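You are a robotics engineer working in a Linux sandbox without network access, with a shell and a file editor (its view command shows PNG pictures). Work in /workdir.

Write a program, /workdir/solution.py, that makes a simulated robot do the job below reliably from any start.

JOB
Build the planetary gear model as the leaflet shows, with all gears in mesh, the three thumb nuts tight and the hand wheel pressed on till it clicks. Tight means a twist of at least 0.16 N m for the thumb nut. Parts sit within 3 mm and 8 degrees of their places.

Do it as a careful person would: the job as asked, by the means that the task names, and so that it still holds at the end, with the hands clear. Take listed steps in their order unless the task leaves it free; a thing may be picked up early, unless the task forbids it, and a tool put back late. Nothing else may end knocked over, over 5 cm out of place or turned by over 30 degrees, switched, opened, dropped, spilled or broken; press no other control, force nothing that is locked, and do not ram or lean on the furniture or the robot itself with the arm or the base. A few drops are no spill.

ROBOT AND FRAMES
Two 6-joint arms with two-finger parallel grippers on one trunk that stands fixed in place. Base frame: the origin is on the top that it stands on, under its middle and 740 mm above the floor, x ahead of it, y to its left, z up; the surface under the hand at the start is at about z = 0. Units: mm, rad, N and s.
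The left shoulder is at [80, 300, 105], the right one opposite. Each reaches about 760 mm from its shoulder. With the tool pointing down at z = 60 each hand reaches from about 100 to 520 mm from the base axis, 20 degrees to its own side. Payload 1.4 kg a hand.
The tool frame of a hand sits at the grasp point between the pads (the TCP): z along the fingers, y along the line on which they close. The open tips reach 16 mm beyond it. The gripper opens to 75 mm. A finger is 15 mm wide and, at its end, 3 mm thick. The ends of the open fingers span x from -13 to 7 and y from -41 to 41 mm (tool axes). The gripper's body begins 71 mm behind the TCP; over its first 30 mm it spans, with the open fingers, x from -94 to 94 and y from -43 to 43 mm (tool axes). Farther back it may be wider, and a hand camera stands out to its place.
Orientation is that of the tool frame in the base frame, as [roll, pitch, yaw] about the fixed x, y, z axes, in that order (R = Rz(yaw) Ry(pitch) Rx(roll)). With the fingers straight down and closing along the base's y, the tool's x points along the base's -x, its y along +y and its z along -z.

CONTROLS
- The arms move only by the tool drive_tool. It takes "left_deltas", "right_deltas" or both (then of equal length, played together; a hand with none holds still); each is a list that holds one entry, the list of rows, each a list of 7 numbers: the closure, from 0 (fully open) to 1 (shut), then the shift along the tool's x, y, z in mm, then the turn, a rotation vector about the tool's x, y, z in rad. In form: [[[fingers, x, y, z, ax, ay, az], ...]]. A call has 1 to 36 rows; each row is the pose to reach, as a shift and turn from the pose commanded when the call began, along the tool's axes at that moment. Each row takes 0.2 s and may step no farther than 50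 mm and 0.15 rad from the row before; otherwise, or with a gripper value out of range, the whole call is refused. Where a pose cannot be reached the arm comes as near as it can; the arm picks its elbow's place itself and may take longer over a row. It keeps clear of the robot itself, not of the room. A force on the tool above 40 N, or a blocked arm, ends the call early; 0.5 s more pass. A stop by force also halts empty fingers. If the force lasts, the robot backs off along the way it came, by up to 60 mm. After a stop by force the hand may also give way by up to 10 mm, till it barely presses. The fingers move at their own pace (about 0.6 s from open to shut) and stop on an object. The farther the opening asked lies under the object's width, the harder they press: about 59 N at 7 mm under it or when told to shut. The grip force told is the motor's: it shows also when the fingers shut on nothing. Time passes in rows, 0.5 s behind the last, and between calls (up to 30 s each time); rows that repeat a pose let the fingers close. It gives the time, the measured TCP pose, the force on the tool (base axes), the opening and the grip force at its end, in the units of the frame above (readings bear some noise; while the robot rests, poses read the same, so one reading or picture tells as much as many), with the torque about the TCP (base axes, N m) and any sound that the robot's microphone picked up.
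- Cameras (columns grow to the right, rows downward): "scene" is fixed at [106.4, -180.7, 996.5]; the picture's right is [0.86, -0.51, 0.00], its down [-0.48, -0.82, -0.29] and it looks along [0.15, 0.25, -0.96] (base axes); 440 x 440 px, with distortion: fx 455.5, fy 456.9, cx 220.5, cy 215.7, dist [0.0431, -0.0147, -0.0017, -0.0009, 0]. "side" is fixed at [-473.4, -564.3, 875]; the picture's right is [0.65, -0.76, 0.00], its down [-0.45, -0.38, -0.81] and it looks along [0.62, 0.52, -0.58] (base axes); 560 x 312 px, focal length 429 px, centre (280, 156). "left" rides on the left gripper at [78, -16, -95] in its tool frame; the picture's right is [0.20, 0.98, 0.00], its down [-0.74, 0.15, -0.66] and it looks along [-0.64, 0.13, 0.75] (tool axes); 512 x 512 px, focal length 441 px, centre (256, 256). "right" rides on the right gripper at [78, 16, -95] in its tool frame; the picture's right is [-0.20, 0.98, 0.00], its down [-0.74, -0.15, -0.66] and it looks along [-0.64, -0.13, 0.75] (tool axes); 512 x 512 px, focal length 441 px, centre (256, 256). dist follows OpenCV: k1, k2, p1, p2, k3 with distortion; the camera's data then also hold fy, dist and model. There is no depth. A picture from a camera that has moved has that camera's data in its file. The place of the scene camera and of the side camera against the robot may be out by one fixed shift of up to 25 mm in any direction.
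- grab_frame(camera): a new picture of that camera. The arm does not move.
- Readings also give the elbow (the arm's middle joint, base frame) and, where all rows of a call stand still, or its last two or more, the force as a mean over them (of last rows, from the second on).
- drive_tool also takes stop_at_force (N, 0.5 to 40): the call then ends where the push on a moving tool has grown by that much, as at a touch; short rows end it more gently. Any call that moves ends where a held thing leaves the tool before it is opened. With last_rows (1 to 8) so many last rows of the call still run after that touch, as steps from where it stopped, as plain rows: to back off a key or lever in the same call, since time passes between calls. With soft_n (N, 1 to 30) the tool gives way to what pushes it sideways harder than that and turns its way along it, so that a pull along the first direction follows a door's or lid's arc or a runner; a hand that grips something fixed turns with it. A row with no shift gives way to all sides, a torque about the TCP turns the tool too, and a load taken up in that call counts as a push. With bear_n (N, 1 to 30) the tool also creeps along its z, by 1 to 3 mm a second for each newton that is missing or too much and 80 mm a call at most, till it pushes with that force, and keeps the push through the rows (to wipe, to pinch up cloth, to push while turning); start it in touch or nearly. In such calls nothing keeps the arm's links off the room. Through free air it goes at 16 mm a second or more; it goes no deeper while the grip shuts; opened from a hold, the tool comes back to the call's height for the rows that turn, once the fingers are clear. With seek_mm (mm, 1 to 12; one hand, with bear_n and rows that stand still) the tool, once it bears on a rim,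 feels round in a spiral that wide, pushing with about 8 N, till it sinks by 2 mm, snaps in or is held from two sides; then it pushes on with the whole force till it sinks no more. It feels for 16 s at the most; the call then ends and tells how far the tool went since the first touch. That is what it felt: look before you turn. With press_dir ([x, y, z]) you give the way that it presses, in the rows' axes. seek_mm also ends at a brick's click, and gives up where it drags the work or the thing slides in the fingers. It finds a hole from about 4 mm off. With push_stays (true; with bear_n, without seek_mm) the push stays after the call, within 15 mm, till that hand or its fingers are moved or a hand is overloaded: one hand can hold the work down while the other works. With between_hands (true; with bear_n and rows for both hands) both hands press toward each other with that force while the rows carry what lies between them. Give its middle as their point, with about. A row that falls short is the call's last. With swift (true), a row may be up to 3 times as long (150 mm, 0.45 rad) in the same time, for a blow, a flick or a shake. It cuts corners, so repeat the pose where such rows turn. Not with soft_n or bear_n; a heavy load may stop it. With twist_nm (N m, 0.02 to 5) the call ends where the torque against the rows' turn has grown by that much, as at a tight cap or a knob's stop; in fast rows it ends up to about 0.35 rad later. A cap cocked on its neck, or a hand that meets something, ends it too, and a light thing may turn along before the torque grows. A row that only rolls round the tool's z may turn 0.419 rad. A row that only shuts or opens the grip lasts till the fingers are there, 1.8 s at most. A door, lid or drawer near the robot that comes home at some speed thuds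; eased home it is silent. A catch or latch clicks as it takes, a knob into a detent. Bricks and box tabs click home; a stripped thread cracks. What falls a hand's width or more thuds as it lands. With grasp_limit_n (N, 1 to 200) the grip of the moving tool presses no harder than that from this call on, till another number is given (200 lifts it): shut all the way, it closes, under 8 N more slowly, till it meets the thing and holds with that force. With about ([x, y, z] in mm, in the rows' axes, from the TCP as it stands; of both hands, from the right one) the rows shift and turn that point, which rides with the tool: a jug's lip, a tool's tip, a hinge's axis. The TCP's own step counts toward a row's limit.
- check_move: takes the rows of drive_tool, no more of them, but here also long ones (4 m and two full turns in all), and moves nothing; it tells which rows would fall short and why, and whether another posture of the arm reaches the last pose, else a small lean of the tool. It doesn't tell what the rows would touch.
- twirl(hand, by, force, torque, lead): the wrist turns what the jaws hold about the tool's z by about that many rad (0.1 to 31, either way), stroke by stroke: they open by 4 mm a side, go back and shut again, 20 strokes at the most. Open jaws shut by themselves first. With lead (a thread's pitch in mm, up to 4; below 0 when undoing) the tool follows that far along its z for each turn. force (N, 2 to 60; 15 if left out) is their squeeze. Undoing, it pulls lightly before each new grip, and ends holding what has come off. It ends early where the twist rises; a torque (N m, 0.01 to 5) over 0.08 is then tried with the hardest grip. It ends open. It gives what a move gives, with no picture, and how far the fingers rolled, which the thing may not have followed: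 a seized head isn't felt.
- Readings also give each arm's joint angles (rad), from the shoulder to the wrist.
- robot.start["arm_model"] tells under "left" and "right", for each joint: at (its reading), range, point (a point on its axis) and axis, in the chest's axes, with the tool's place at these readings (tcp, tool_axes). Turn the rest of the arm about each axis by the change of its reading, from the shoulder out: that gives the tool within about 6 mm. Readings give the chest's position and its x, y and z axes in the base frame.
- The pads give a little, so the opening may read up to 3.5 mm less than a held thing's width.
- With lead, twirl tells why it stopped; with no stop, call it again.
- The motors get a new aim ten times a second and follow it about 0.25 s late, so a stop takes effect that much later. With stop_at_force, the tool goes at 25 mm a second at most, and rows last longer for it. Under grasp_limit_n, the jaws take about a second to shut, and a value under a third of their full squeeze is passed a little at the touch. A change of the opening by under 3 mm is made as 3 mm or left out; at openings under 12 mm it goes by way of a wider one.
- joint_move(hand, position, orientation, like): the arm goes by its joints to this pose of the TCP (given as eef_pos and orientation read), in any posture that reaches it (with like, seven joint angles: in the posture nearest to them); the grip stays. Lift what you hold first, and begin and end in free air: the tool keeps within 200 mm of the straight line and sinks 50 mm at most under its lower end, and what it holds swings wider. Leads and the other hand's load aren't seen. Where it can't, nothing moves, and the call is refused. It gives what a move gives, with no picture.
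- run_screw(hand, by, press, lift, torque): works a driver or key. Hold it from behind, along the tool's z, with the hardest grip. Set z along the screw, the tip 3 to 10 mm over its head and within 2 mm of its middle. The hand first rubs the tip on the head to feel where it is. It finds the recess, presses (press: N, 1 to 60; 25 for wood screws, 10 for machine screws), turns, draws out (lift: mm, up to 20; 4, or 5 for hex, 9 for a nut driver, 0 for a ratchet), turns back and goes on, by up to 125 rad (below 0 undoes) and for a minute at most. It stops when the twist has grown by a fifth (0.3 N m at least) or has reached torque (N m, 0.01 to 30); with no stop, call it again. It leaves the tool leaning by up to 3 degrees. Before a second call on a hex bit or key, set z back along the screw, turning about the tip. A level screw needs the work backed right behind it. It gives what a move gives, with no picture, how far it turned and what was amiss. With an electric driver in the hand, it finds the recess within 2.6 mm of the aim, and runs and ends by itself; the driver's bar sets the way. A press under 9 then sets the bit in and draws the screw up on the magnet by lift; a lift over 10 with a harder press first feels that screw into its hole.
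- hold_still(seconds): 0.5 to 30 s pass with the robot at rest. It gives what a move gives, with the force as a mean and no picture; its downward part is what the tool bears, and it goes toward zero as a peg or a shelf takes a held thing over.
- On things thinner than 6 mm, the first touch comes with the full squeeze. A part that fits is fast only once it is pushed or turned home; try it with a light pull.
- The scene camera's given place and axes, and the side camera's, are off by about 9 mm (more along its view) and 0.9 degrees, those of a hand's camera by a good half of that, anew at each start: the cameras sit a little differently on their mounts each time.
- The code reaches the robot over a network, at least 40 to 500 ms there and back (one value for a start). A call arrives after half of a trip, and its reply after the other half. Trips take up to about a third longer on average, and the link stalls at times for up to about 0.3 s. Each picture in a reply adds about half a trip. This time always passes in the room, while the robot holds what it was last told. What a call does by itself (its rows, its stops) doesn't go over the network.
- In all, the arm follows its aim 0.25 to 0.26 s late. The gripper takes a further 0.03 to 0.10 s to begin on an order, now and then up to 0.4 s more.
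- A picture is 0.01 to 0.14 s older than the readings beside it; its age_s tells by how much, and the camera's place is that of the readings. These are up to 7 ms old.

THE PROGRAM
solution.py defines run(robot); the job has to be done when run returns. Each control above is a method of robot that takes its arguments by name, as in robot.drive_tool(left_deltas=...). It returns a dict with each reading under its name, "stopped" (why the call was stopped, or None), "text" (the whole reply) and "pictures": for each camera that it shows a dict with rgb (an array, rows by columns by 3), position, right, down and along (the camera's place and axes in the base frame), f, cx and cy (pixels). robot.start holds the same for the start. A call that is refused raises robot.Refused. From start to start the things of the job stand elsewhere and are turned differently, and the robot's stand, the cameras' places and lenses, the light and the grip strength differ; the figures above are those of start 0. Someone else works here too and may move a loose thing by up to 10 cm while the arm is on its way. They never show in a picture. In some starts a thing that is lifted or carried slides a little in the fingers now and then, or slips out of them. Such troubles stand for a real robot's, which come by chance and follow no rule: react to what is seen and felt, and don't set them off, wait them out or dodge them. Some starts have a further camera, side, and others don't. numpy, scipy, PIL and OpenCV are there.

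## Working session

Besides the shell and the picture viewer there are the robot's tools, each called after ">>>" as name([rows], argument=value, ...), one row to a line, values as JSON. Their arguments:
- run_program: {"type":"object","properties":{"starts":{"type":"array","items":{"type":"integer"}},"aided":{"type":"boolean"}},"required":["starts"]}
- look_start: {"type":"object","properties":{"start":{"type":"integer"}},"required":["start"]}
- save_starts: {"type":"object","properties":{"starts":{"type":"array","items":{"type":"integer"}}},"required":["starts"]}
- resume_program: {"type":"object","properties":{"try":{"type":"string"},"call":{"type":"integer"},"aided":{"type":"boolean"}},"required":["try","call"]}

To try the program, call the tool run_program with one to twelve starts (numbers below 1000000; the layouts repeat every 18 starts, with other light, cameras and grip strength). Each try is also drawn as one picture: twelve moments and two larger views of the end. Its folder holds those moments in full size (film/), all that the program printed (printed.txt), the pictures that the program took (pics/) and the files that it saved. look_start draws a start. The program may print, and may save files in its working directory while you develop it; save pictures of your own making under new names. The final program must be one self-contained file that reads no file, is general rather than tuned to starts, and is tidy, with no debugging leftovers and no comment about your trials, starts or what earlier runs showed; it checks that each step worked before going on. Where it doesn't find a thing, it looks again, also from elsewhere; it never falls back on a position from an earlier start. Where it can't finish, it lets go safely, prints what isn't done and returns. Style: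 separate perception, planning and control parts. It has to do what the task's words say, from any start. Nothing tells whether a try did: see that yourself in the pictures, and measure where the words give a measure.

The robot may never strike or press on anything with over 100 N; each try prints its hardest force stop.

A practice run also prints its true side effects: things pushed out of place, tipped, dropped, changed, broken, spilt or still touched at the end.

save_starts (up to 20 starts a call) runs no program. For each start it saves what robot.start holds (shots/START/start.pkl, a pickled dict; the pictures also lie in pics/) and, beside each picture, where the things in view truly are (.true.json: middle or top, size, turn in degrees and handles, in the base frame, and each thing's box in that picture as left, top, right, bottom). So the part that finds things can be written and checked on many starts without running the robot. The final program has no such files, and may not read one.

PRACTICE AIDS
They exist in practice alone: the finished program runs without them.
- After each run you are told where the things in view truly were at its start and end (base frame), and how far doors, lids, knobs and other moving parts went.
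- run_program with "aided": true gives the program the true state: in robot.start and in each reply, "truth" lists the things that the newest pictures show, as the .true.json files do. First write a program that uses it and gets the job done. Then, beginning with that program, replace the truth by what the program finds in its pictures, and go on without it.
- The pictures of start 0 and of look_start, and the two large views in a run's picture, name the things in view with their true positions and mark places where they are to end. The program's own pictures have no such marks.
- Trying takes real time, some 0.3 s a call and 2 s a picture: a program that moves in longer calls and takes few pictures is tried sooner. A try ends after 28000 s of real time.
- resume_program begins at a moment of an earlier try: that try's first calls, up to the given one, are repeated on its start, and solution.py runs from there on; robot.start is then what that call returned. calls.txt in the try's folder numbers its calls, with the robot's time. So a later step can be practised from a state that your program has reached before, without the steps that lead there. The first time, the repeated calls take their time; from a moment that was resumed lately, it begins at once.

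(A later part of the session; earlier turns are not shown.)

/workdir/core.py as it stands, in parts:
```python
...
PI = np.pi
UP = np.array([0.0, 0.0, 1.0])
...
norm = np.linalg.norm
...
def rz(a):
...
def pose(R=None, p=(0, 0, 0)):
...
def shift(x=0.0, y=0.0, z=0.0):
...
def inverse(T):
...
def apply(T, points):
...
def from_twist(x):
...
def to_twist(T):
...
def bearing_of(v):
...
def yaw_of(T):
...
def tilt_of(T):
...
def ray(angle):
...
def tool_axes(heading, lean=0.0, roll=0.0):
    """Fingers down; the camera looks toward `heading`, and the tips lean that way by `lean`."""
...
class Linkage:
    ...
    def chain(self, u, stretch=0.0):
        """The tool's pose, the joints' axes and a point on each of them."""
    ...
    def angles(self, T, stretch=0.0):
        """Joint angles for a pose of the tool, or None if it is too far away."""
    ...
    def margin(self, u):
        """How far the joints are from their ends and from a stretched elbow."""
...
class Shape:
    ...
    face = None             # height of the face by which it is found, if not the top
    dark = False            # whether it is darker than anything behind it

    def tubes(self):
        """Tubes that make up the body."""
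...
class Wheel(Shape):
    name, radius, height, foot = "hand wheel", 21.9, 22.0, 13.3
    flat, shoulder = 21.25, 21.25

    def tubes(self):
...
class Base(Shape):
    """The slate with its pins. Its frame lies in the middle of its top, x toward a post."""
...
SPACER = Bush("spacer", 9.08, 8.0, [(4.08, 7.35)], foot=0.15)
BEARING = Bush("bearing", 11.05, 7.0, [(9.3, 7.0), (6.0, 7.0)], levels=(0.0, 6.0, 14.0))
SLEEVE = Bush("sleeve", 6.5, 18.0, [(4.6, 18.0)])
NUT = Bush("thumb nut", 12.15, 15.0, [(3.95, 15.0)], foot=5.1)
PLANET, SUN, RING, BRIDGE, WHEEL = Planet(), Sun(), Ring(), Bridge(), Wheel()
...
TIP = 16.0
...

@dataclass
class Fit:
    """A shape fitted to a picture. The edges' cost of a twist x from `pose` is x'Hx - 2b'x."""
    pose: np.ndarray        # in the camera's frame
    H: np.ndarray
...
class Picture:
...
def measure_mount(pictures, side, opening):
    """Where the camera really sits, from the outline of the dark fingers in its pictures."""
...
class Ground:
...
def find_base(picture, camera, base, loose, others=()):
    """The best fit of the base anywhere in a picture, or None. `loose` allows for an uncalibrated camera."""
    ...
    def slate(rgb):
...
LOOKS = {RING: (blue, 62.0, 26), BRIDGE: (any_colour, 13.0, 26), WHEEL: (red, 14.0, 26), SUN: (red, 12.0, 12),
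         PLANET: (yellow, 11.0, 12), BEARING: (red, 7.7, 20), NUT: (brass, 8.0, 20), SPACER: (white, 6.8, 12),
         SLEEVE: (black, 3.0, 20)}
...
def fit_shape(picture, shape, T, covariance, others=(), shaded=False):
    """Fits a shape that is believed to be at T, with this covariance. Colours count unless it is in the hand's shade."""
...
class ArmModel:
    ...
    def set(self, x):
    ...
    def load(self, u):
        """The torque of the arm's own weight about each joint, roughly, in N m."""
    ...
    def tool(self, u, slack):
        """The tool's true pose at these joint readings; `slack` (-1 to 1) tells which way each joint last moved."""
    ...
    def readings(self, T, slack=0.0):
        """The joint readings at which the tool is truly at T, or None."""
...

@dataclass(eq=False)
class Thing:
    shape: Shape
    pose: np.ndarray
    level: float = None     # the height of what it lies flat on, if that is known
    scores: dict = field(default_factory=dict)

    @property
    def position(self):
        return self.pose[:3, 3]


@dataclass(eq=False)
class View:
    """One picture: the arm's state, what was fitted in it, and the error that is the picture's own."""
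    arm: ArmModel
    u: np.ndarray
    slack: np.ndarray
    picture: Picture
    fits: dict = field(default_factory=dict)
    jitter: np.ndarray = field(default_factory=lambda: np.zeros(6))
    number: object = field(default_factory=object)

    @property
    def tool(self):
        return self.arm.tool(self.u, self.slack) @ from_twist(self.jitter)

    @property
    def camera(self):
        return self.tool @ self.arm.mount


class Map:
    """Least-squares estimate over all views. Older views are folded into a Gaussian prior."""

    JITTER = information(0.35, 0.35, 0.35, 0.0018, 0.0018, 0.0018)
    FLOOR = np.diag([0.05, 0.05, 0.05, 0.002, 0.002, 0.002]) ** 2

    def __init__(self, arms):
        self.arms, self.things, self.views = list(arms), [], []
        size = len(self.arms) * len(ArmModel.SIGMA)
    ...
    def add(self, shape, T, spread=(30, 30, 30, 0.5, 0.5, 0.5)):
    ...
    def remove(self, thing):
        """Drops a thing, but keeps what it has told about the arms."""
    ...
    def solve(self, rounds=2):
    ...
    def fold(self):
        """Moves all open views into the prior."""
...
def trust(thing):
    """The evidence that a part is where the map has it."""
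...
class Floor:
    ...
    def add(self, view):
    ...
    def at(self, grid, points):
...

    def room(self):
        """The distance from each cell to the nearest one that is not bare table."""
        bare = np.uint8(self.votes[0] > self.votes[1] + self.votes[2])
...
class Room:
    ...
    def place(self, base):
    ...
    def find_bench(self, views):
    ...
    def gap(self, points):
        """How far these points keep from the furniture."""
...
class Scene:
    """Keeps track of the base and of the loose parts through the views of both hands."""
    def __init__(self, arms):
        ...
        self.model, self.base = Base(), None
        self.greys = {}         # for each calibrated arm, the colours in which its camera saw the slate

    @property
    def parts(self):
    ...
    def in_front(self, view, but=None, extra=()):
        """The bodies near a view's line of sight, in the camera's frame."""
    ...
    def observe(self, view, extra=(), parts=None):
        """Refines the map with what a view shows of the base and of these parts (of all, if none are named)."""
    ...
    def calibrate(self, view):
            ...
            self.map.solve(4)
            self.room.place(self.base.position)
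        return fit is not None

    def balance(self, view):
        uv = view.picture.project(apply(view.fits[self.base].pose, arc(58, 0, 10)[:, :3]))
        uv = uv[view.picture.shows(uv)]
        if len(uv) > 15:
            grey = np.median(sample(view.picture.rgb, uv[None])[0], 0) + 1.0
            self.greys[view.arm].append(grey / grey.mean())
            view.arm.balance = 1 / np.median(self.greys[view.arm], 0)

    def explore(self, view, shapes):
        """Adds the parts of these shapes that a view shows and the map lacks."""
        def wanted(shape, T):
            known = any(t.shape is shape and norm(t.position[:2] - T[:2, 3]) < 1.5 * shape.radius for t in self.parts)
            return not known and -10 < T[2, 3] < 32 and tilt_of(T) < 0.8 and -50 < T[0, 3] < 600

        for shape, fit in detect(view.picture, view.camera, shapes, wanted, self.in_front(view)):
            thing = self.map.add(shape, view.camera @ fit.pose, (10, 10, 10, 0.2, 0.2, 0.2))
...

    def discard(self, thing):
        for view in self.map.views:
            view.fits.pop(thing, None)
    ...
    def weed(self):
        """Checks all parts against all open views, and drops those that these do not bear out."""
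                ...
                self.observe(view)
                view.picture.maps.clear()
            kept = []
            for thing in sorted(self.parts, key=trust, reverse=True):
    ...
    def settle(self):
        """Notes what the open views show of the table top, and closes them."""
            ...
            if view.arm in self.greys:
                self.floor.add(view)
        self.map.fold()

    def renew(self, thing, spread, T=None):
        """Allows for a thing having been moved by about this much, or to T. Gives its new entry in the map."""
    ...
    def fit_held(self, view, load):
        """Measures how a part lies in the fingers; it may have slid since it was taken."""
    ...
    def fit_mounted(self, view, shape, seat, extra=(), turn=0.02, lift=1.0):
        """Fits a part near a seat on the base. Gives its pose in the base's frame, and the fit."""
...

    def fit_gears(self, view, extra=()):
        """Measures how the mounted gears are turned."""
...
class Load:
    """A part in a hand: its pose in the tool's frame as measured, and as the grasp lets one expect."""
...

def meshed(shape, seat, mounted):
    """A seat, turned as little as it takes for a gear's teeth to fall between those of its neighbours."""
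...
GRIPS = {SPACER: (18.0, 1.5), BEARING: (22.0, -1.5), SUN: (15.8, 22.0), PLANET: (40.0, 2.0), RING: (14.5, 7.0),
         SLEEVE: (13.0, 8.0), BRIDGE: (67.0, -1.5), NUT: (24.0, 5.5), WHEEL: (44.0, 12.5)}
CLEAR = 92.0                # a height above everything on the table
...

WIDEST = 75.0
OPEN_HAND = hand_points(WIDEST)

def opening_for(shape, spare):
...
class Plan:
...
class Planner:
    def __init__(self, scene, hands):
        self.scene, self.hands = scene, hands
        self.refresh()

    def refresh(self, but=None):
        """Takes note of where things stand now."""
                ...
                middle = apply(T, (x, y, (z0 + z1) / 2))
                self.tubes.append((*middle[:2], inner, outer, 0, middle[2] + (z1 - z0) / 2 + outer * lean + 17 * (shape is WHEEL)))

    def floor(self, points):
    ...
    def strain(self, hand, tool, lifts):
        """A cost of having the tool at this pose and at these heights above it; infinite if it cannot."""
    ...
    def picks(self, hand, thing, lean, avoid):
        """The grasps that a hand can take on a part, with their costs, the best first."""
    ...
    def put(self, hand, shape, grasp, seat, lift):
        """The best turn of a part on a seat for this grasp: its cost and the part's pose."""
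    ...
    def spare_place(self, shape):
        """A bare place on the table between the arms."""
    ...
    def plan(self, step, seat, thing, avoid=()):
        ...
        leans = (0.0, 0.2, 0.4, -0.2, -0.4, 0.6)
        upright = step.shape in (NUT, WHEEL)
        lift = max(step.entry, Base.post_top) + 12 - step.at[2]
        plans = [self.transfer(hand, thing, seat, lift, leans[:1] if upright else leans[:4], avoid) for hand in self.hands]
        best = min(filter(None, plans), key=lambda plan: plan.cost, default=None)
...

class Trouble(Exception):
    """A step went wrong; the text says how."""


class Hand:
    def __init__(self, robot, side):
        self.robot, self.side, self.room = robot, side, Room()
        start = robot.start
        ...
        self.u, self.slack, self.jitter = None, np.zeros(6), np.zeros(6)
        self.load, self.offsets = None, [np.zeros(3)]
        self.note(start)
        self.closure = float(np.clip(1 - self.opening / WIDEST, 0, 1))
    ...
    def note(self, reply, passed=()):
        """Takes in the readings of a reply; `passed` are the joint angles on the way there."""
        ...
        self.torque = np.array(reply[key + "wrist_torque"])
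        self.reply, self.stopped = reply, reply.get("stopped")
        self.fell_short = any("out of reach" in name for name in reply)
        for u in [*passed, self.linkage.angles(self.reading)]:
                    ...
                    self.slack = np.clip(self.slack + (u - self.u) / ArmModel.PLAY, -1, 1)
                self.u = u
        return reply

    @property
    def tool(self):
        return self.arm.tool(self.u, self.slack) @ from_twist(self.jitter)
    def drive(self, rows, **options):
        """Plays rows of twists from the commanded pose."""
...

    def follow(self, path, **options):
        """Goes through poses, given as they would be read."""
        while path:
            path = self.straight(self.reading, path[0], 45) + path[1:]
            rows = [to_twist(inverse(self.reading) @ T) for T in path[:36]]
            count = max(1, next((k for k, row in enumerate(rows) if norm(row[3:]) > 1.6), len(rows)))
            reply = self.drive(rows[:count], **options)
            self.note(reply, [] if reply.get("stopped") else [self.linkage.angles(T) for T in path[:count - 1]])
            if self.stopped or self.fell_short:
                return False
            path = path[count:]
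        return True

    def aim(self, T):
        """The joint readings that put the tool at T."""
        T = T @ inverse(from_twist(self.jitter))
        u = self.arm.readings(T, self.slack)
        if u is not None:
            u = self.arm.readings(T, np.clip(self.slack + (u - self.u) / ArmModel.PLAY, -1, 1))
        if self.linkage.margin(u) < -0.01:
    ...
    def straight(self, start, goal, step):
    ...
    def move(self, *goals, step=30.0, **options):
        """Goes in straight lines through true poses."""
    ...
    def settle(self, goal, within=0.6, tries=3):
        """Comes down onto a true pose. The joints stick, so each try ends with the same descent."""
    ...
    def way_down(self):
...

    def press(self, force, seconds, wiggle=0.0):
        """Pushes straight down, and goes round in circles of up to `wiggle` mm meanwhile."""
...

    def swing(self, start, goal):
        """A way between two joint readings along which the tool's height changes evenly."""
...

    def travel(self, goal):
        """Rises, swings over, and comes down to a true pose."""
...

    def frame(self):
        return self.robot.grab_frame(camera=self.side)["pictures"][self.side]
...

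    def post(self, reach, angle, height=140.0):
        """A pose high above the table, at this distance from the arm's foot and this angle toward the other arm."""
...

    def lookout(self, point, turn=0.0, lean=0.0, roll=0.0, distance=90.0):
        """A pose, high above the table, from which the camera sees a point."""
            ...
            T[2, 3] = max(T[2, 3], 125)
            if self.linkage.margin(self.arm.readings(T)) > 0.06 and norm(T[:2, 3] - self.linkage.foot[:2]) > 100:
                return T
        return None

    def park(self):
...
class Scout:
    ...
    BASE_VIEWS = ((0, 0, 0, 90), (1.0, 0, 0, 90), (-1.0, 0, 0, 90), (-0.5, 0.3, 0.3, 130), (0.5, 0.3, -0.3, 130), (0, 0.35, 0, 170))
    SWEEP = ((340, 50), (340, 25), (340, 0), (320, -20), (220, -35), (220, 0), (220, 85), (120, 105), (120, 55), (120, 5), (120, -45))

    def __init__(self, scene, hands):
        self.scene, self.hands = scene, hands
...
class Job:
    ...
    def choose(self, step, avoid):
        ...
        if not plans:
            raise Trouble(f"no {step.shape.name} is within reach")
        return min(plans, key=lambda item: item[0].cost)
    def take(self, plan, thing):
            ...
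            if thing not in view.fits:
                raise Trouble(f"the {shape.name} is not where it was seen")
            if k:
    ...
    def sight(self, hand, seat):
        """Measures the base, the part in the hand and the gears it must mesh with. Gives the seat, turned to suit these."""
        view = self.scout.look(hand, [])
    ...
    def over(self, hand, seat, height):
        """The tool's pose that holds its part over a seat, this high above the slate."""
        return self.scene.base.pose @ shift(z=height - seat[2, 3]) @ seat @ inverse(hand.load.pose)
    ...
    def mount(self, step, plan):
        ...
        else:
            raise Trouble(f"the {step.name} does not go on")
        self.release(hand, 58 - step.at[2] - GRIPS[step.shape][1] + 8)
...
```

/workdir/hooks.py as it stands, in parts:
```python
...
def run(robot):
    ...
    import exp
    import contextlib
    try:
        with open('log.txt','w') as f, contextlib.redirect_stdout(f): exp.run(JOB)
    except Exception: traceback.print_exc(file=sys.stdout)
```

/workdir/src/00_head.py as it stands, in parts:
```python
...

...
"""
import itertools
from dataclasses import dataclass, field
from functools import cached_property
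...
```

View /workdir/view/a.png

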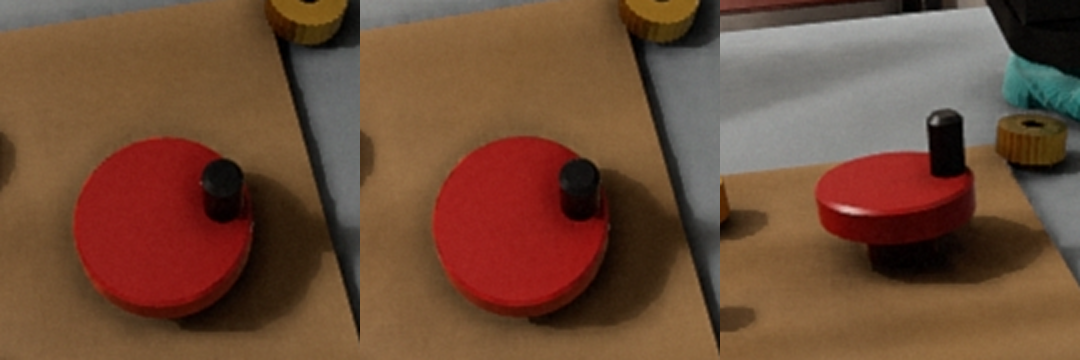

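```bash
cd /workdir && cat > ed.py <<'E'
def edit(p,*pairs):
    p='/workdir/'+p
    s=open(p).read()
    for a,b in pairs:
        assert s.count(a)==1,(p,a,s.count(a))
        s=s.replace(a,b)
    open(p,'w').write(s)
def between(p,a,b,new):
    p='/workdir/'+p
    s=open(p).read(); assert s.count(a)==1,(a,s.count(a)); i=s.index(a); j=s.index(b,i) if b else len(s)
    open(p,'w').write(s[:i]+new+s[j:])
E
python3 - <<'E'
from ed import *
edit('src/20_shapes.py',
("    dark = False            # whether it is darker than anything behind it\n","    dark = False            # whether it is darker than anything behind it\n    crank = 0.0             # the height of a handle that stands somewhere on its top\n"),
("    flat, shoulder = 21.25, 21.25\n","    flat, shoulder, crank = 21.25, 21.25, 17.0\n"))
edit('src/45_scene.py',
("    def room(self):\n","    def coverage(self):\n        return cv2.blur(np.minimum(self.votes.sum(0), 1), (41, 41))\n\n    def room(self):\n"),
("        self.greys = {}         # for each calibrated arm, the colours in which its camera saw the slate\n",
 "        self.greys = {}         # for each calibrated arm, the colours in which its camera saw the slate\n        self.misses = []        # places at which a part was not there to be taken\n"),
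("                view.picture.maps.clear()\n","                view.picture.forget()\n"),
("            self.room.place(self.base.position)\n        return fit is not None\n",
'''            self.room.place(self.base.position)
        return fit is not None

    def refind_base(self, view, extra=(), anywhere=False):
        """Looks for a base that has been moved: close by, or anywhere in the view. Tells whether it is found."""
        others = self.in_front(view, self.base, extra)
        spread = (8, 8, 1, 0.005, 0.005, 0.08)
        fit = fit_shape(view.picture, self.model, inverse(view.camera) @ self.base.pose, np.diag(spread) ** 2, others)
        if fit.score < 0.38 and anywhere:
            fit = find_base(view.picture, view.camera, self.model, False, others) or fit
        if fit.score < 0.38 or fit.seen < 0.2:
            return False
        view.fits[self.renew(self.base, spread, view.camera @ fit.pose)] = fit
        self.map.views += [view] * (view not in self.map.views)
        self.map.solve(2)
        return True
'''),
("    def explore(self, view, shapes):\n        \"\"\"Adds the parts of these shapes that a view shows and the map lacks.\"\"\"",
 "    def explore(self, view, shapes, raised=0.0):\n        \"\"\"Adds the parts of these shapes that a view shows and the map lacks: on the table, or raised on the base.\"\"\""),
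("            return not known and -10 < T[2, 3] < 32 and tilt_of(T) < 0.8 and -50 < T[0, 3] < 600\n",
 "            supported = not raised or norm(T[:2, 3] - self.base.position[:2]) < 100\n            return not known and supported and -10 < T[2, 3] - raised < 32 and tilt_of(T) < 0.8 and -50 < T[0, 3] < 600\n"),
("wanted, self.in_front(view)):","wanted, self.in_front(view), raised):"),
("    def discard(self, thing):\n",'''    def missed(self, thing):
        """How often a hand has failed to take a part at this place."""
        return sum(norm(place[:2] - thing.position[:2]) < 8 for place in self.misses)

    def discard(self, thing):
'''),
("                self.floor.add(view)\n","                self.floor.add(view)\n                view.picture.forget()\n"),
)
between('src/45_scene.py','    def fit_gears(','\n\n@dataclass\nclass Load','''    def find_on_pin(self, view, shape, seat, top):
        """The pose, in the base's frame, of a part that is on its pin at any height up to `top`. None if it is not seen."""
        best, least = None, 0.36
        for z in np.arange(0, top - seat[2, 3] + 2, 3):
            T, fit = self.fit_mounted(view, shape, shift(z=z) @ seat, turn=0.15, lift=1.5)
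            if fit.score > least and fit.seen > 0.25:
                best, least = pose(rz(yaw_of(T)), (*seat[:2, 3], T[2, 3])), fit.score + 0.06 * (z == 0)
        return best

    def fit_gears(self, view, extra=()):
        """Measures how the mounted gears are turned. Gives the seats of those in view, each with whether its gear is on it."""
        seats = []
        for k, (shape, T) in enumerate(self.model.mounted):
            if shape in (SUN, PLANET):
                found, fit = self.fit_mounted(view, shape, T, extra, turn=0.15, lift=0.3)
                if fit.score > 0.4 and fit.seen > 0.2:
                    self.model.mounted[k] = shape, pose(rz(yaw_of(found)), T[:3, 3])
                if fit.seen > 0.35 and shape is PLANET:
                    seats.append((k, fit.score > 0.28 and found[2, 3] < T[2, 3] + 1.3))
        return seats
''')
between('src/50_plan.py','@dataclass(eq=False)\nclass Step','def meshed(','''@dataclass(eq=False)
class Step:
    shape: Shape
    at: np.ndarray          # the part's seat, in the base's frame
    entry: float            # the height of its underside when it first meets its pin
    caught: float           # a height below which it has gone onto its pin
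    name: str
    placed: np.ndarray = None       # the part's pose in the base's frame, once it is on its pin
    presses: int = 0
    troubles: int = 0
    avoid: list = field(default_factory=list)       # grasps that have gone wrong

    @property
    def push_fit(self):
        return self.shape in (BEARING, WHEEL)

    @property
    def force(self):
        return 30.0 if self.push_fit else 4.0 if self.shape in (RING, NUT) else 7.0

    @property
    def within(self):
        """How well the part has to be centred for it to go on."""
        return 0.45 if self.shape in (PLANET, RING, BRIDGE) else 0.7

    @property
    def rest(self):
        """The height to which a push brings the part."""
        return 46.3 if self.shape is NUT else self.at[2]


def leaflet():
    centre = [(np.zeros(3), "")]
    posts = [(p, f" on post {k + 1}") for k, p in enumerate(Base.posts)]
    steps = []
    for shape, places, z, entry, caught in (
            (SPACER, [(np.zeros(3), " on the centre pin")], 0, 28, 20), (SPACER, posts, 0, 51, 43), (BEARING, posts, 8, 51, 45),
            (SUN, centre, 8, 28, 20), (PLANET, posts, 8, 20, 11.5), (RING, centre, 0, 20, 8), (SLEEVE, posts, 15, 51, 43),
            (BRIDGE, centre, 33, 51, 40), (NUT, posts, 39, 51, 47.8), (WHEEL, centre, 44, 54, 50)):
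        steps += [Step(shape, p + z * UP, entry, caught, shape.name + where) for p, where in places]
    return steps


''')
edit('src/50_plan.py',
("outer * lean + 17 * (shape is WHEEL)))","outer * lean + shape.crank))"),
("        upright = step.shape in (NUT, WHEEL)\n",""),
("leans[:1] if upright else leans[:4], avoid)","leans[:4], avoid)"),
("        self.scene, self.hands = scene, hands\n        self.refresh()\n","        self.scene, self.hands = scene, hands\n        self.heights, self.tubes = None, []\n"),
("WIDEST = 75.0\n",'''def on_nut(place, heading):
    """The pose of a tool that turns a nut. It leans, so that the wrist stays nearly over the post."""
    return pose(tool_axes(heading, 0.17), place + (GRIPS[NUT][1] + 4) * UP) @ shift(0.5, 0, 4 - TIP)


WIDEST = 75.0
'''),
)
s=open('src/50_plan.py').read().rstrip('\n')+'''

    def put_aside(self, hand):
        """Where a hand can put down what it holds."""
        self.refresh()
        shape, grasp = hand.load.shape, inverse(hand.load.pose)
        cost, goal = self.put(hand, shape, grasp, self.spare_place(shape), 30)
        return Plan(hand, grasp, goal, cost, relay=True)

    def regrip(self, shape, T, avoid):
        """How to get hold of a part that is on its pin, or None."""
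        self.refresh()
        plans = [Plan(hand, grasp, T, cost) for hand in self.hands for lean in (0.0, 0.2)
                 for cost, grasp in itertools.islice(self.picks(hand, Thing(shape, T), lean, avoid), 1)]
        return min(plans, key=lambda plan: plan.cost, default=None)

    def stroke(self, place):
        """The hand that can turn a nut farthest at one go, and its headings from the first to the last."""
        strokes = []
        for hand in self.hands:
            headings = bearing_of(place - hand.linkage.foot) + np.arange(1.75, -1.8, -0.14)
            tools = [on_nut(place, heading) for heading in headings]
            margins = [hand.linkage.margin(hand.arm.readings(T)) if self.strain(hand, T, (0,)) < np.inf else 0 for T in tools]
            for _, run in itertools.groupby(zip(headings, margins), key=lambda item: item[1] > 0.08):
                run = np.array(list(run))
                run = run[max(0, len(run) - 22) // 2:][:22]
                strokes += [(np.minimum(run[:, 1], 0.2).sum(), hand, run[:, 0])] * int(run[0, 1] > 0.08 and len(run) > 3)
        return max(strokes, key=lambda stroke: stroke[0], default=(0, None, None))[1:]
'''
open('src/50_plan.py','w').write(s)

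edit('src/60_hand.py',
("        self.load, self.offsets = None, [np.zeros(3)]\n","        self.load, self.clicked = None, False\n        self.offsets = [np.zeros(3)]    # how far the poses that come with pictures lie from the readings\n"),
("        self.reply, self.stopped = reply, reply.get(\"stopped\")\n","        self.stopped = reply.get(\"stopped\")\n        self.clicked |= \"click\" in reply.get(\"text\", \"\")\n"),
("                self.u = u\n        return reply\n","""                self.u = u
        if self.load and self.opening < 0.6 * self.load.width:
            shape, self.load = self.load.shape, None
            raise Trouble(f"the {shape.name} has slipped from the fingers", self.tool[:3, 3])
"""),
('''class Trouble(Exception):
    """A step went wrong; the text says how."""
''','''class Trouble(Exception):
    """A step went wrong. The text says how; `place` is where a part went missing."""

    def __init__(self, text, place=None):
        super().__init__(text)
        self.place = place
'''))
between('src/60_hand.py','    def follow(','    def aim(','''    def follow(self, path, **options):
        """Goes through poses, given as they would be read. Tells whether it got to the end."""
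        longest = 0.44 if options.get("swift") else 0.148
        while path:
            path = self.straight(self.reading, path[0], 45) + path[1:]
            rows = np.array([to_twist(inverse(self.reading) @ T) for T in path[:36]])
            count = 1 + int(np.cumprod(norm(np.diff(rows[:, 3:], axis=0), axis=1) < longest).sum())
            reply = self.drive(rows[:count], **options)
            self.note(reply, [] if reply.get("stopped") else [self.linkage.angles(T) for T in path[:count - 1]])
            if self.stopped or self.fell_short:
                return False
            path = path[count:]
        return True

    def trace(self, poses, **options):
        """Goes through true poses that lie close together."""
        return self.follow([self.linkage.chain(self.aim(T))[0] for T in poses], **options)

''')
between('src/60_hand.py','    def press(','    def swing(','''    def press(self, force, seconds):
        """Goes straight down until it pushes with this force."""
        self.note(self.drive(np.zeros((int(np.clip(5 * seconds, 5, 36)), 6)), bear_n=force, press_dir=self.way_down()))

    def rise(self, by):
        """Goes straight up by this much, or as far as the arm can."""
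        here = self.tool
        for z in np.arange(by, 4, -5):
            if self.linkage.margin(self.arm.readings(shift(z=z) @ here)) > 0.02:
                return self.move(shift(z=min(z, 10)) @ here, shift(z=z) @ here, step=12)

''')
between('src/60_hand.py','    def travel(','    def frame(','''    def route(self, start, goal):
        """A swing between two joint readings, drawn in on the way if it would come near the furniture."""
        for way in range(2):
            ends = [start, goal]
            if way:
                turn = (start[0] + goal[0]) / 2
                middle = pose(tool_axes(turn - (start[5] + goal[5]) / -2), self.linkage.foot + 170 * ray(turn) + 45 * UP)
                ends.insert(1, self.aim(middle))
            path = [T for a, b in zip(ends, ends[1:]) for T in self.swing(a, b)]
            tools = [self.arm.tool(u, 0.0) for u in map(self.linkage.angles, path) if u is not None]
            gaps = [self.room.gap(apply(T, self.underside())) for T in tools]
            if min(gaps, default=np.inf) >= min(6, *gaps[:1], *gaps[-1:]):
                break
        return path

    def travel(self, goal):
        """Rises, swings over, and comes down to a true pose."""
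        for _ in range(3):
            here, path = self.tool, [self.reading]
            self.jitter = np.zeros(6)
            if self.lowest(here) < CLEAR - 5:
                path += self.straight(path[-1], self.linkage.chain(self.aim(self.aloft(here)))[0], 35)
            low = self.lowest(goal) < CLEAR
            path += self.route(self.linkage.angles(path[-1]), self.aim(self.aloft(goal) if low else goal))
            if low:
                path += self.straight(path[-1], self.linkage.chain(self.aim(goal))[0], 20)
            if self.follow(path[1:]) or not self.stopped and norm(self.tool[:3, 3] - goal[:3, 3]) < 8:
                return
            if self.stopped:
                break
        raise Trouble(f"the {self.side} hand was stopped on its way: {self.stopped or 'out of reach'}")

    def grip(self, opening, force=200):
        self.closure = float(np.clip(1 - opening / WIDEST, 0, 1))
        self.note(self.drive([np.zeros(6)], grasp_limit_n=force))

    def let_go(self, spare=8.0):
        self.load = None
        self.grip(self.opening + spare)

    def feel(self):
        self.note(self.robot.hold_still(seconds=0.6))

''')
edit('src/60_hand.py',
("tool_axes(turn - (start[5] + goal[5]) / -2)","tool_axes(turn + (start[5] + goal[5]) / 2)"),
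("""            if self.linkage.margin(self.arm.readings(T)) > 0.06 and norm(T[:2, 3] - self.linkage.foot[:2]) > 100:
                return T
        return None
""","""            if self.can_go(T) and norm(T[:2, 3] - self.linkage.foot[:2]) > 100:
                return T
        return None
"""),
("    def lookout(","""    def can_go(self, T):
        roomy = self.room.gap(apply(T, OPEN_HAND)) > 10 and T[1, 3] * self.inward < 135
        return roomy and self.linkage.margin(self.arm.readings(T)) > 0.06

    def lookout("""))
between('src/70_survey.py','    def __init__(self, scene, hands):',None,'''    SPOTS = [np.array([x, y, 0.0]) for x in (110, 250, 390) for y in range(-520, 640, 145)]

    def __init__(self, scene, hands, steps):
        self.scene, self.hands, self.steps = scene, hands, steps

    def call(self, hand):
        """Has the other hand make room for this one."""
        for other in self.hands:
            if other is not hand:
                other.park()

    def nearest(self, point):
        hand = min(self.hands, key=lambda h: norm(point[:2] - h.linkage.foot[:2]))
        self.call(hand)
        return hand

    def needed(self, shape):
        return sum(step.shape is shape and step.placed is None for step in self.steps)

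    def lacking(self):
        found = [t.shape for t in self.scene.parts if trust(t) > 0.25 and self.scene.missed(t) < 2]
        return {shape for shape in LOOKS if found.count(shape) < self.needed(shape)}

    def look(self, hand, parts=None):
        """Takes a picture and brings the map up to date with it."""
        view = hand.view()
        self.scene.observe(view, hand.carried(view), parts)
        hand.jitter = view.jitter
        return view

    def watch(self, hand):
        """Takes a picture in which the base should be seen where it is believed to be."""
        view, scene = self.look(hand, []), self.scene
        score = scene.base.scores.get(view.number, 1.0)
        if scene.base not in view.fits and score < 0.35 and not scene.refind_base(view, hand.carried(view)) and score < 0.2:
            raise Trouble("the base is not where it was")
        hand.jitter = view.jitter
        return view

    def visit(self, hand, T):
        """Looks from a pose, if the hand can go there."""
        if T is None or self.scene.base and not hand.can_go(T):
            return None
        hand.travel(T)
        view = self.look(hand)
        view.picture.forget()
        return view

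    def calibrate(self, hand):
        """Measures the camera's place on the hand, then the arm's errors from views of the base."""
        self.call(hand)
        pictures = []
        for reach, angle in ((220, 10), (130, 40), (130, 5), (200, 25)):
            hand.travel(hand.post(reach, angle))
            pictures.append(Picture(hand.frame()))
        hand.arm.seen_mount = measure_mount(pictures, hand.side, hand.opening)
        hand.arm.set(hand.arm.x)
        for reach, angle in self.FIND * 2:
            if hand.arm not in self.scene.greys:
                self.visit(hand, hand.post(reach, angle))
        if hand.arm not in self.scene.greys:
            raise Trouble(f"the {hand.side} camera does not find the base")
        for view in self.BASE_VIEWS:
            self.visit(hand, hand.lookout(self.scene.base.position, *view))

    def survey(self):
        scene = self.scene
        for hand in self.hands:
            self.calibrate(hand)
            if hand.side == "left":
                for turn in (0.0, 0.5):
                    self.visit(hand, hand.lookout(scene.room.bench[:3, 3] * (1, 1, 0) - (50, 50, 0), turn))
                scene.room.find_bench(scene.map.views[-2:])
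            for reach, angle in self.SWEEP:
                self.visit(hand, hand.post(reach, angle))
        for view in scene.map.views:
            if view.arm in scene.greys:
                view.picture.balance = view.arm.balance
                scene.observe(view)
                scene.explore(view, LOOKS)
                view.picture.forget()
        scene.weed()
        scene.settle()
        self.confirm([t for t in scene.parts if trust(t) < 0.6])
        self.search()

    def confirm(self, things):
        """Looks at doubtful parts from two more sides."""
        for thing in things:
            hand = self.nearest(thing.position)
            for turn in (0.6, -0.6):
                self.visit(hand, hand.lookout(thing.position, turn))
        self.scene.weed()
        self.scene.settle()

    def search(self, near=None, turns=(0.0,)):
        """Looks round a point, and then all over the table, until no part is lacking."""
        scene = self.scene
        if near is None:
            coverage = scene.floor.coverage()
            spots = sorted(self.SPOTS, key=lambda spot: scene.floor.at(coverage, spot))
        else:
            near = near * (1, 1, 0)
            spots = [near, *(near + 80 * ray(k * PI / 2) for k in range(4)), *sorted(self.SPOTS, key=lambda spot: norm(spot - near))]
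        for turn, spot in itertools.product(turns, spots):
            shapes, known = self.lacking(), scene.parts
            if not shapes:
                return
            hand = self.nearest(spot)
            view = self.visit(hand, hand.lookout(spot, turn))
            if view:
                for raised in (0, 22, 40) if norm(spot - scene.base.position) < 170 else (0,):
                    scene.explore(view, shapes, raised)
                self.confirm([t for t in scene.parts if t not in known])

    def base_views(self, hand):
        """Views of the base from one side after another. If it has been moved, it is found again."""
        found = False
        for k in range(len(self.BASE_VIEWS) + len(self.FIND)):
            wide = k - len(self.BASE_VIEWS)
            T = hand.lookout(self.scene.base.position, *self.BASE_VIEWS[k]) if wide < 0 else hand.post(*self.FIND[wide])
            view = self.visit(hand, T)
            if view and (self.scene.base in view.fits or self.scene.refind_base(view, hand.carried(view), anywhere=True)):
                found = True
                yield view
        if not found:
            raise Trouble("the base is not to be found")
''')
edit('src/70_survey.py',("(120, -45))\n\n    SPOTS","(120, -45))\n    SPOTS"))
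edit('src/60_hand.py',("    def post(self,",'''    def carried(self, view):
        """The part in the fingers, if any, as a list of (shape, pose)."""
        return [(self.load.shape, view.tool @ self.load.pose)] if self.load else []

    def post(self,'''))
E
cat > src/80_job.py <<'E'


# ======================================================================
# Control: taking parts and putting them on
# ======================================================================

class Fitter:
    PITCH = 1.25            # of the posts' thread
    TWIST = 0.23            # N m with which a nut is tightened, over what it takes to run it down

    def __init__(self, scene, scout, planner):
        self.scene, self.scout, self.planner = scene, scout, planner

    def close_on(self, hand, shape, T, grasp):
        """Lowers the open fingers round a part at T and shuts them."""
        hand.move(T @ grasp, step=4)
        short = (inverse(T) @ hand.tool)[2, 3] - grasp[2, 3]
        if short > 4.5:
            raise Trouble(f"the fingers do not get down round the {shape.name}", T[:3, 3])
        if short > 0.8:
            hand.move(T @ grasp)
        miss = to_twist(inverse(hand.tool) @ T @ grasp)
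        expected = from_twist(miss * (1, 0, 1, 0, 1, 0)) @ inverse(grasp)
        hand.grip(0)
        if abs(hand.opening + 1.5 - GRIPS[shape][0]) > 3:
            hand.grip(max(hand.opening + 6, opening_for(shape, 10)))
            raise Trouble(f"the fingers have not closed on the {shape.name}", T[:3, 3])
        hand.load = Load(shape, expected, expected, hand.opening)

    def clear_off(self, hand, least=0.0):
        """Goes straight up, by at least this much, until the hand and its load are above the posts."""
        over_base = norm(hand.tool[:2, 3] - self.scene.base.position[:2]) < 110
        hand.rise(max(least, (Base.levels[0] + Base.post_top + 14 if over_base else 40) - hand.lowest(hand.tool)))

    def take(self, plan, thing):
        hand, shape, scene = plan.hand, thing.shape, self.scene
        self.scout.call(hand)
        hand.closure = 0.0
        hand.travel(shift(z=45) @ thing.pose @ plan.grasp)
        thing = scene.renew(thing, (3, 3, 3, 0.05, 0.05, 0.1))
        above = shape.height - GRIPS[shape][1] + 7
        try:
            for k in range(2):
                if thing not in self.scout.look(hand).fits:
                    raise Trouble(f"the {shape.name} is not where it was seen", thing.position)
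                if k:
                    hand.grip(opening_for(shape, 10))
                hand.settle(thing.pose @ shift(z=above - 3 * k) @ plan.grasp, tries=2 * k, within=1.0)
            self.close_on(hand, shape, thing.pose, plan.grasp)
        except Trouble:
            scene.misses.append(thing.position)
            raise
        finally:
            scene.map.remove(thing)
        self.clear_off(hand, 40)

    def set_down(self, plan):
        hand, shape = plan.hand, plan.hand.load.shape
        hand.travel(shift(z=20) @ plan.goal @ inverse(hand.load.pose))
        self.scene.fit_held(self.scout.look(hand), hand.load)
        for z in (6, -1.5):
            hand.move(shift(z=z) @ plan.goal @ inverse(hand.load.pose), step=5)
        T = hand.tool @ hand.load.pose
        self.scene.note_part(shape, pose(rz(yaw_of(T)), T[:3, 3] * (1, 1, 0)))
        hand.let_go()
        self.clear_off(hand, 35)

    def sight(self, hand, seat):
        """Measures the base, the part in the hand and the gears it must mesh with. Gives the seat, turned to suit these."""
        view, shape = self.scout.watch(hand), hand.load.shape
        self.scene.fit_held(view, hand.load)
        if shape in (PLANET, RING):
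            seated = [on for _, on in self.scene.fit_gears(view, hand.carried(view))]
            if shape is RING and not all(seated):
                raise Trouble("a planet gear seems to be off its seat")
        return meshed(shape, seat, self.scene.model.mounted)

    def over(self, hand, seat, height):
        """The tool's pose that holds its part over a seat, this high above the slate."""
        return self.scene.base.pose @ shift(z=height - seat[2, 3]) @ seat @ inverse(hand.load.pose)

    def height(self, hand):
        return (inverse(self.scene.base.pose) @ hand.tool @ hand.load.pose)[2, 3]

    def align(self, hand, step, seat, aside):
        """Brings the part in the hand just over its pin, or a little aside of it, until a picture shows it there."""
        for k in range(5):
            within = step.within * (1 + k / 8)
            hand.settle(self.over(hand, aside @ seat, step.entry + 3), 0.8 * within)
            seat = self.sight(hand, seat)
            miss = to_twist(inverse(self.scene.base.pose @ aside @ seat) @ hand.tool @ hand.load.pose)
            if norm(miss[:2]) < within and abs(miss[5]) * step.shape.radius * bool(step.shape.period) < 1.5 * within:
                break
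        return seat

    def push(self, hand, step):
        """Pushes the part in the hand down for as long as it goes. Gives the height at which it ends."""
        height = self.height(hand)
        for _ in range(5):
            before = height
            hand.press(step.force, 2 + max(0.0, height - step.rest) / min(14, 1.3 * step.force))
            if step.push_fit:
                hand.press(3, 1.6)
            height = self.height(hand)
            if height < step.rest + 1.5 or height > before - 3 or not step.push_fit and height > step.entry - 8:
                break
        return height

    def leave(self, hand, step, seat, height):
        """Lets go of a part on its pin, and looks how it sits."""
        shape, scene = step.shape, self.scene
        step.placed = shift(z=max(0.0, height - seat[2, 3])) @ seat
        hand.let_go()
        self.clear_off(hand, shape.height + shape.crank - GRIPS[shape][1] + 10)
        view = self.scout.watch(hand)
        found = scene.find_on_pin(view, shape, seat, step.entry)
        step.placed = step.placed if found is None else found
        scene.fit_gears(view, [(shape, scene.base.pose @ step.placed)])

    def mount(self, step, plan):
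        hand, scene = plan.hand, self.scene
        seat = inverse(scene.base.pose) @ plan.goal
        hand.travel(self.over(hand, seat, max(65, step.entry + 12)))
        scene.renew(scene.base, (1, 1, 5, 0.05, 0.05, 0.01))
        seat = self.sight(hand, seat)
        hand.move(self.over(hand, seat, max(59, step.entry + 9)), self.over(hand, seat, step.entry + 9), step=8)
        for attempt in range(7):
            seat = self.align(hand, step, seat, shift(*0.6 * (attempt > 1) * ray(2.4 * attempt)))
            hand.clicked = False
            height = self.push(hand, step)
            if height < step.caught:
                return self.leave(hand, step, seat, height)
            hand.move(*(self.over(hand, seat, step.entry + z) for z in (16, 16, 12, 9)), step=8)
        raise Trouble(f"the {step.name} does not go on")

    def press_again(self, step):
        """Takes hold of a part that stands too high on its pin, and pushes it once more."""
        scene, shape = self.scene, step.shape
        plan = self.planner.regrip(shape, scene.base.pose @ step.placed, step.avoid)
        if not plan:
            raise Trouble(f"no hand can get at the {step.name}")
        hand = plan.hand
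        self.scout.call(hand)
        hand.grip(opening_for(shape, 9))
        hand.travel(scene.base.pose @ shift(z=max(15, 62 - step.placed[2, 3])) @ step.placed @ plan.grasp)
        self.scout.watch(hand)
        hand.settle(scene.base.pose @ shift(z=shape.height - GRIPS[shape][1] + 4) @ step.placed @ plan.grasp, 1.0, 2)
        self.close_on(hand, shape, scene.base.pose @ step.placed, plan.grasp)
        self.leave(hand, step, pose(step.placed[:3, :3], step.at), self.push(hand, step))

    def nut_place(self, step):
        return apply(self.scene.base.pose, step.placed[:3, 3])

    def look_at_nut(self, hand, step):
        self.scene.renew(self.scene.base, (1.5, 1.5, 1, 0.01, 0.01, 0.02))
        T, fit = self.scene.fit_mounted(self.scout.watch(hand), NUT, step.placed, lift=1.5)
        if fit.score > 0.35:
            step.placed[2, 3] = T[2, 3]

    def turn_nut(self, hand, step, angles, **options):
        """Turns the shut hand clockwise about the post through these angles. Gives how far it has turned."""
        axis, start = shift(*self.nut_place(step)), hand.tool
        hand.trace([axis @ pose(rz(-a), -a * self.PITCH / 2 / PI * UP) @ inverse(axis) @ start for a in angles], **options)
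        return (0.1 - yaw_of(hand.tool @ inverse(start))) % (2 * PI) - 0.1

    def snug(self, hand, step, running, most):
        """Turns a nut on in small steps with the hardest grip, until the wrist bears the twist asked for."""
        hand.grip(0)
        turned, twists = 0.0, [0.0]
        while turned < most and len(twists) < 30 and min(twists[-2:]) < self.TWIST:
            turned += self.turn_nut(hand, step, [0.05] * 3)
            twists.append(hand.torque[2] - running)
        return turned, min(twists[-2:]) >= self.TWIST or np.median(twists[-7:]) > 0.8 * self.TWIST

    def tighten(self, step):
        """Runs a nut down stroke by stroke, and tightens it."""
        hand, headings = self.planner.stroke(self.nut_place(step))
        if not hand:
            raise Trouble(f"no hand can turn the {step.name}")
        self.scout.call(hand)
        turns = headings[0] - headings
        turned, frictions, heights, stiff = turns[len(turns) // 2], [], [], False
        hand.grip(opening_for(NUT, 9))
        hand.travel(on_nut(self.nut_place(step) + 20 * UP, headings[0] - turned))
        self.look_at_nut(hand, step)
        hand.move(on_nut(self.nut_place(step), headings[0] - turned), step=8)
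        for stroke in range(int(110 / turns[-1])):
            back = np.linspace(turned, 0, int(abs(turned) / 0.36) + 2)
            if not hand.trace([on_nut(self.nut_place(step), headings[0] - a) for a in [*back, 0]], swift=True) and hand.stopped:
                raise Trouble(f"the {hand.side} hand was stopped: {hand.stopped}")
            if stroke % 3 == 0 or step.placed[2, 3] < step.at[2] + 0.5:
                self.look_at_nut(hand, step)
                heights.append(step.placed[2, 3])
            hand.settle(on_nut(self.nut_place(step), headings[0]), 1.4, 1)
            stalled = len(heights) > 1 and heights[-1] > heights[-2] - 0.08 * turns[-1]
            down = step.placed[2, 3] < step.at[2] + 2.2
            tight = False
            if stiff or stalled and down:
                turned, tight = self.snug(hand, step, np.clip(np.median(frictions or [0.06]), 0.03, 0.15), min(1.0, turns[-1]))
                stiff, heights = False, heights[-1:]
            else:
                hand.grip(0, force=25)
                if abs(hand.opening + 1 - GRIPS[NUT][0]) > 3:
                    raise Trouble(f"the fingers have not closed on the {step.name}")
                pressing = dict(bear_n=5, press_dir=hand.way_down()) if stalled else {}
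                turned = self.turn_nut(hand, step, turns[1:], twist_nm=0.12, **pressing)
                stiff = bool(hand.stopped)
                frictions += [hand.torque[2]] * (not stiff)
            step.placed[2, 3] = max(step.at[2], step.placed[2, 3] - turned * self.PITCH / 2 / PI)
            hand.grip(opening_for(NUT, 9))
            if tight:
                self.clear_off(hand)
                if not down:
                    raise Trouble(f"the {step.name} jams on its thread")
                return
        raise Trouble(f"the {step.name} does not get tight")


# ======================================================================
# Control: the job, step by step
# ======================================================================

class Job:
    def __init__(self, robot):
        self.hands = [Hand(robot, side) for side in ("left", "right")]
        self.scene = Scene(hand.arm for hand in self.hands)
        for hand in self.hands:
            hand.room = self.scene.room
        self.steps, self.done = leaflet(), []
        self.scout = Scout(self.scene, self.hands, self.steps)
        self.planner = Planner(self.scene, self.hands)
        self.fitter = Fitter(self.scene, self.scout, self.planner)
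        self.errors = (Trouble, robot.Refused, np.linalg.LinAlgError)

    def choose(self, step):
        """The plan for a step, and the part to take for it."""
        scene = self.scene
        things = sorted((t for t in scene.parts if t.shape is step.shape), key=lambda t: scene.missed(t) - trust(t))
        seat = scene.base.pose @ meshed(step.shape, shift(*step.at), scene.model.mounted)
        if not things:
            raise Trouble(f"no {step.shape.name} is to be seen")
        for avoid in (step.avoid, []):
            plans = [(self.planner.plan(step, seat, thing, avoid), thing) for thing in things[:self.scout.needed(step.shape)]]
            if any(plan for plan, _ in plans):
                return min(((plan, thing) for plan, thing in plans if plan), key=lambda item: item[0].cost + 3 * scene.missed(item[1]))
        raise Trouble(f"no {step.shape.name} is within reach")

    def bring(self, step):
        """Puts a step's part on its pin, by way of the other hand if need be."""
        for _ in range(3):
            self.scene.map.fold()
            plan, thing = self.choose(step)
            step.avoid.append((plan.hand.side, thing.pose @ plan.grasp))
            self.fitter.take(plan, thing)
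            if not plan.relay:
                self.fitter.mount(step, plan)
            else:
                self.fitter.set_down(plan)
            step.avoid.pop()
            if not plan.relay:
                return
        raise Trouble(f"the {step.name} cannot be brought to the base")

    def advance(self, step):
        """Does what a step needs next."""
        if step.placed is None:
            return self.bring(step)
        excess = step.placed[2, 3] - step.rest
        silent = step.shape is WHEEL and not any(hand.clicked for hand in self.hands)
        if (excess > (2.2 if step.shape is NUT else 1.2) or silent) and step.presses < 2 + step.push_fit:
            step.presses += 1
            return self.fitter.press_again(step)
        if excess > 2.5 and step.shape is not NUT:
            step.presses = 0
            if not step.push_fit:
                self.scene.note_part(step.shape, self.scene.base.pose @ step.placed)
                step.placed = None
            raise Trouble(f"the {step.name} does not go down to its seat")
        if silent:
            print("The hand wheel is down on its shaft, but no click was heard.")
        if step.shape is NUT:
            self.fitter.tighten(step)
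        self.scene.model.mounted.append((step.shape, pose(step.placed[:3, :3], step.at)))
        self.done.append(self.steps.pop(0))
        if step.shape is RING:
            self.check_planets()

    def check_planets(self):
        """Looks whether the ring has tipped a planet gear, and if so puts its step back on the list."""
        votes = {k: [] for k, step in enumerate(self.done) if step.shape is PLANET}
        for view in itertools.islice(self.scout.base_views(self.scout.nearest(self.scene.base.position)), 3):
            for k, seated in self.scene.fit_gears(view):
                votes[k].append(seated)
            if all(any(seated) for seated in votes.values()):
                return
        for k in sorted((k for k, seated in votes.items() if seated and not any(seated)), reverse=True):
            step = self.done.pop(k)
            step.placed, step.presses = shift(z=2) @ self.scene.model.mounted.pop(k)[1], 0
            step.troubles += 1
            self.steps.insert(0, step)

    def get_clear(self, step):
        """Brings the hands up from their work. A part that is caught on its pin is left there."""
        for hand in self.hands:
            hand.feel()
            if hand.load:
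                T = inverse(self.scene.base.pose) @ hand.tool @ hand.load.pose
                if norm(T[:2, 3] - step.at[:2]) < 4 and T[2, 3] < step.caught:
                    step.placed = pose(rz(yaw_of(T)), (*step.at[:2], max(T[2, 3], step.at[2])))
                    hand.let_go()
            elif hand.closure == 1 and hand.opening > 5:
                hand.let_go()
            self.fitter.clear_off(hand)

    def recover(self, step, place):
        """After a trouble: frees the hands, and finds out anew where the base and the parts are."""
        self.get_clear(step)
        hand = next((hand for hand in self.hands if hand.load), None)
        if hand:
            next(self.scout.base_views(hand))
            self.fitter.set_down(self.planner.put_aside(hand))
        for hand in self.hands:
            hand.grip(WIDEST)
        if place is None or norm(place - self.scene.base.position) < 150:
            self.check_pin(step)
        if step.shape is RING:
            self.check_planets()
        urgent = step.placed is None and not any(t.shape is step.shape and not self.scene.missed(t) for t in self.scene.parts)
        self.scout.search(place, (0.0, 0.8, -0.8) if urgent else (0.0,))

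    def check_pin(self, step):
        """Looks whether a step's part is on its pin."""
        found, sure = [], step.placed is not None
        for view in itertools.islice(self.scout.base_views(self.scout.nearest(self.scene.base.position)), 3):
            if not sure and step.shape not in self.scout.lacking():
                return
            found.append(self.scene.find_on_pin(view, step.shape, shift(*step.at), step.entry))
        found = [T for T in found if T is not None]
        if len(found) > 1:
            step.placed = sorted(found, key=lambda T: T[2, 3])[len(found) // 2]

    def build(self):
        trouble = None
        while self.steps:
            step = self.steps[0]
            try:
                if trouble:
                    self.recover(step, getattr(trouble, "place", None))
                    trouble = None
                else:
                    self.advance(step)
            except self.errors as error:
                print(f"{step.name}: {error}")
                trouble, step.troubles = error, step.troubles + 1
            if step.troubles > 8:
                raise Trouble(f"the {step.name} has gone wrong too often")

    def stand_back(self):
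        """Puts down what the hands hold, and takes them clear of the work."""
        if self.steps and self.scene.base:
            with contextlib.suppress(*self.errors):
                self.get_clear(self.steps[0])
        for hand in self.hands:
            with contextlib.suppress(*self.errors):
                if hand.load:
                    self.fitter.set_down(self.planner.put_aside(hand))
            with contextlib.suppress(*self.errors):
                hand.park()


def run(robot):
    job = Job(robot)
    try:
        job.scout.survey()
        job.build()
    except job.errors as error:
        print(f"Stopped: {error}.")
    job.stand_back()
    print("Not done: " + ", ".join(step.name for step in job.steps) + "." if job.steps else "The gear model is built.")
E
python3 - <<'E'
from ed import *
edit('src/00_head.py',("import itertools\n","import contextlib\nimport itertools\n"))
edit('src/45_scene.py',("    def missed(self, thing):",'''    def note_part(self, shape, T):
        """Enters a part that a hand has left at T."""
        self.map.add(shape, T, (2, 2, 1, 0.01, 0.01, 0.03)).scores[None] = 1.5

    def missed(self, thing):'''))
E
python3 build.py; python3 -c "import core"; python3 -m pyflakes core.py 2>/dev/null | head
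```

```text
(no output)
```

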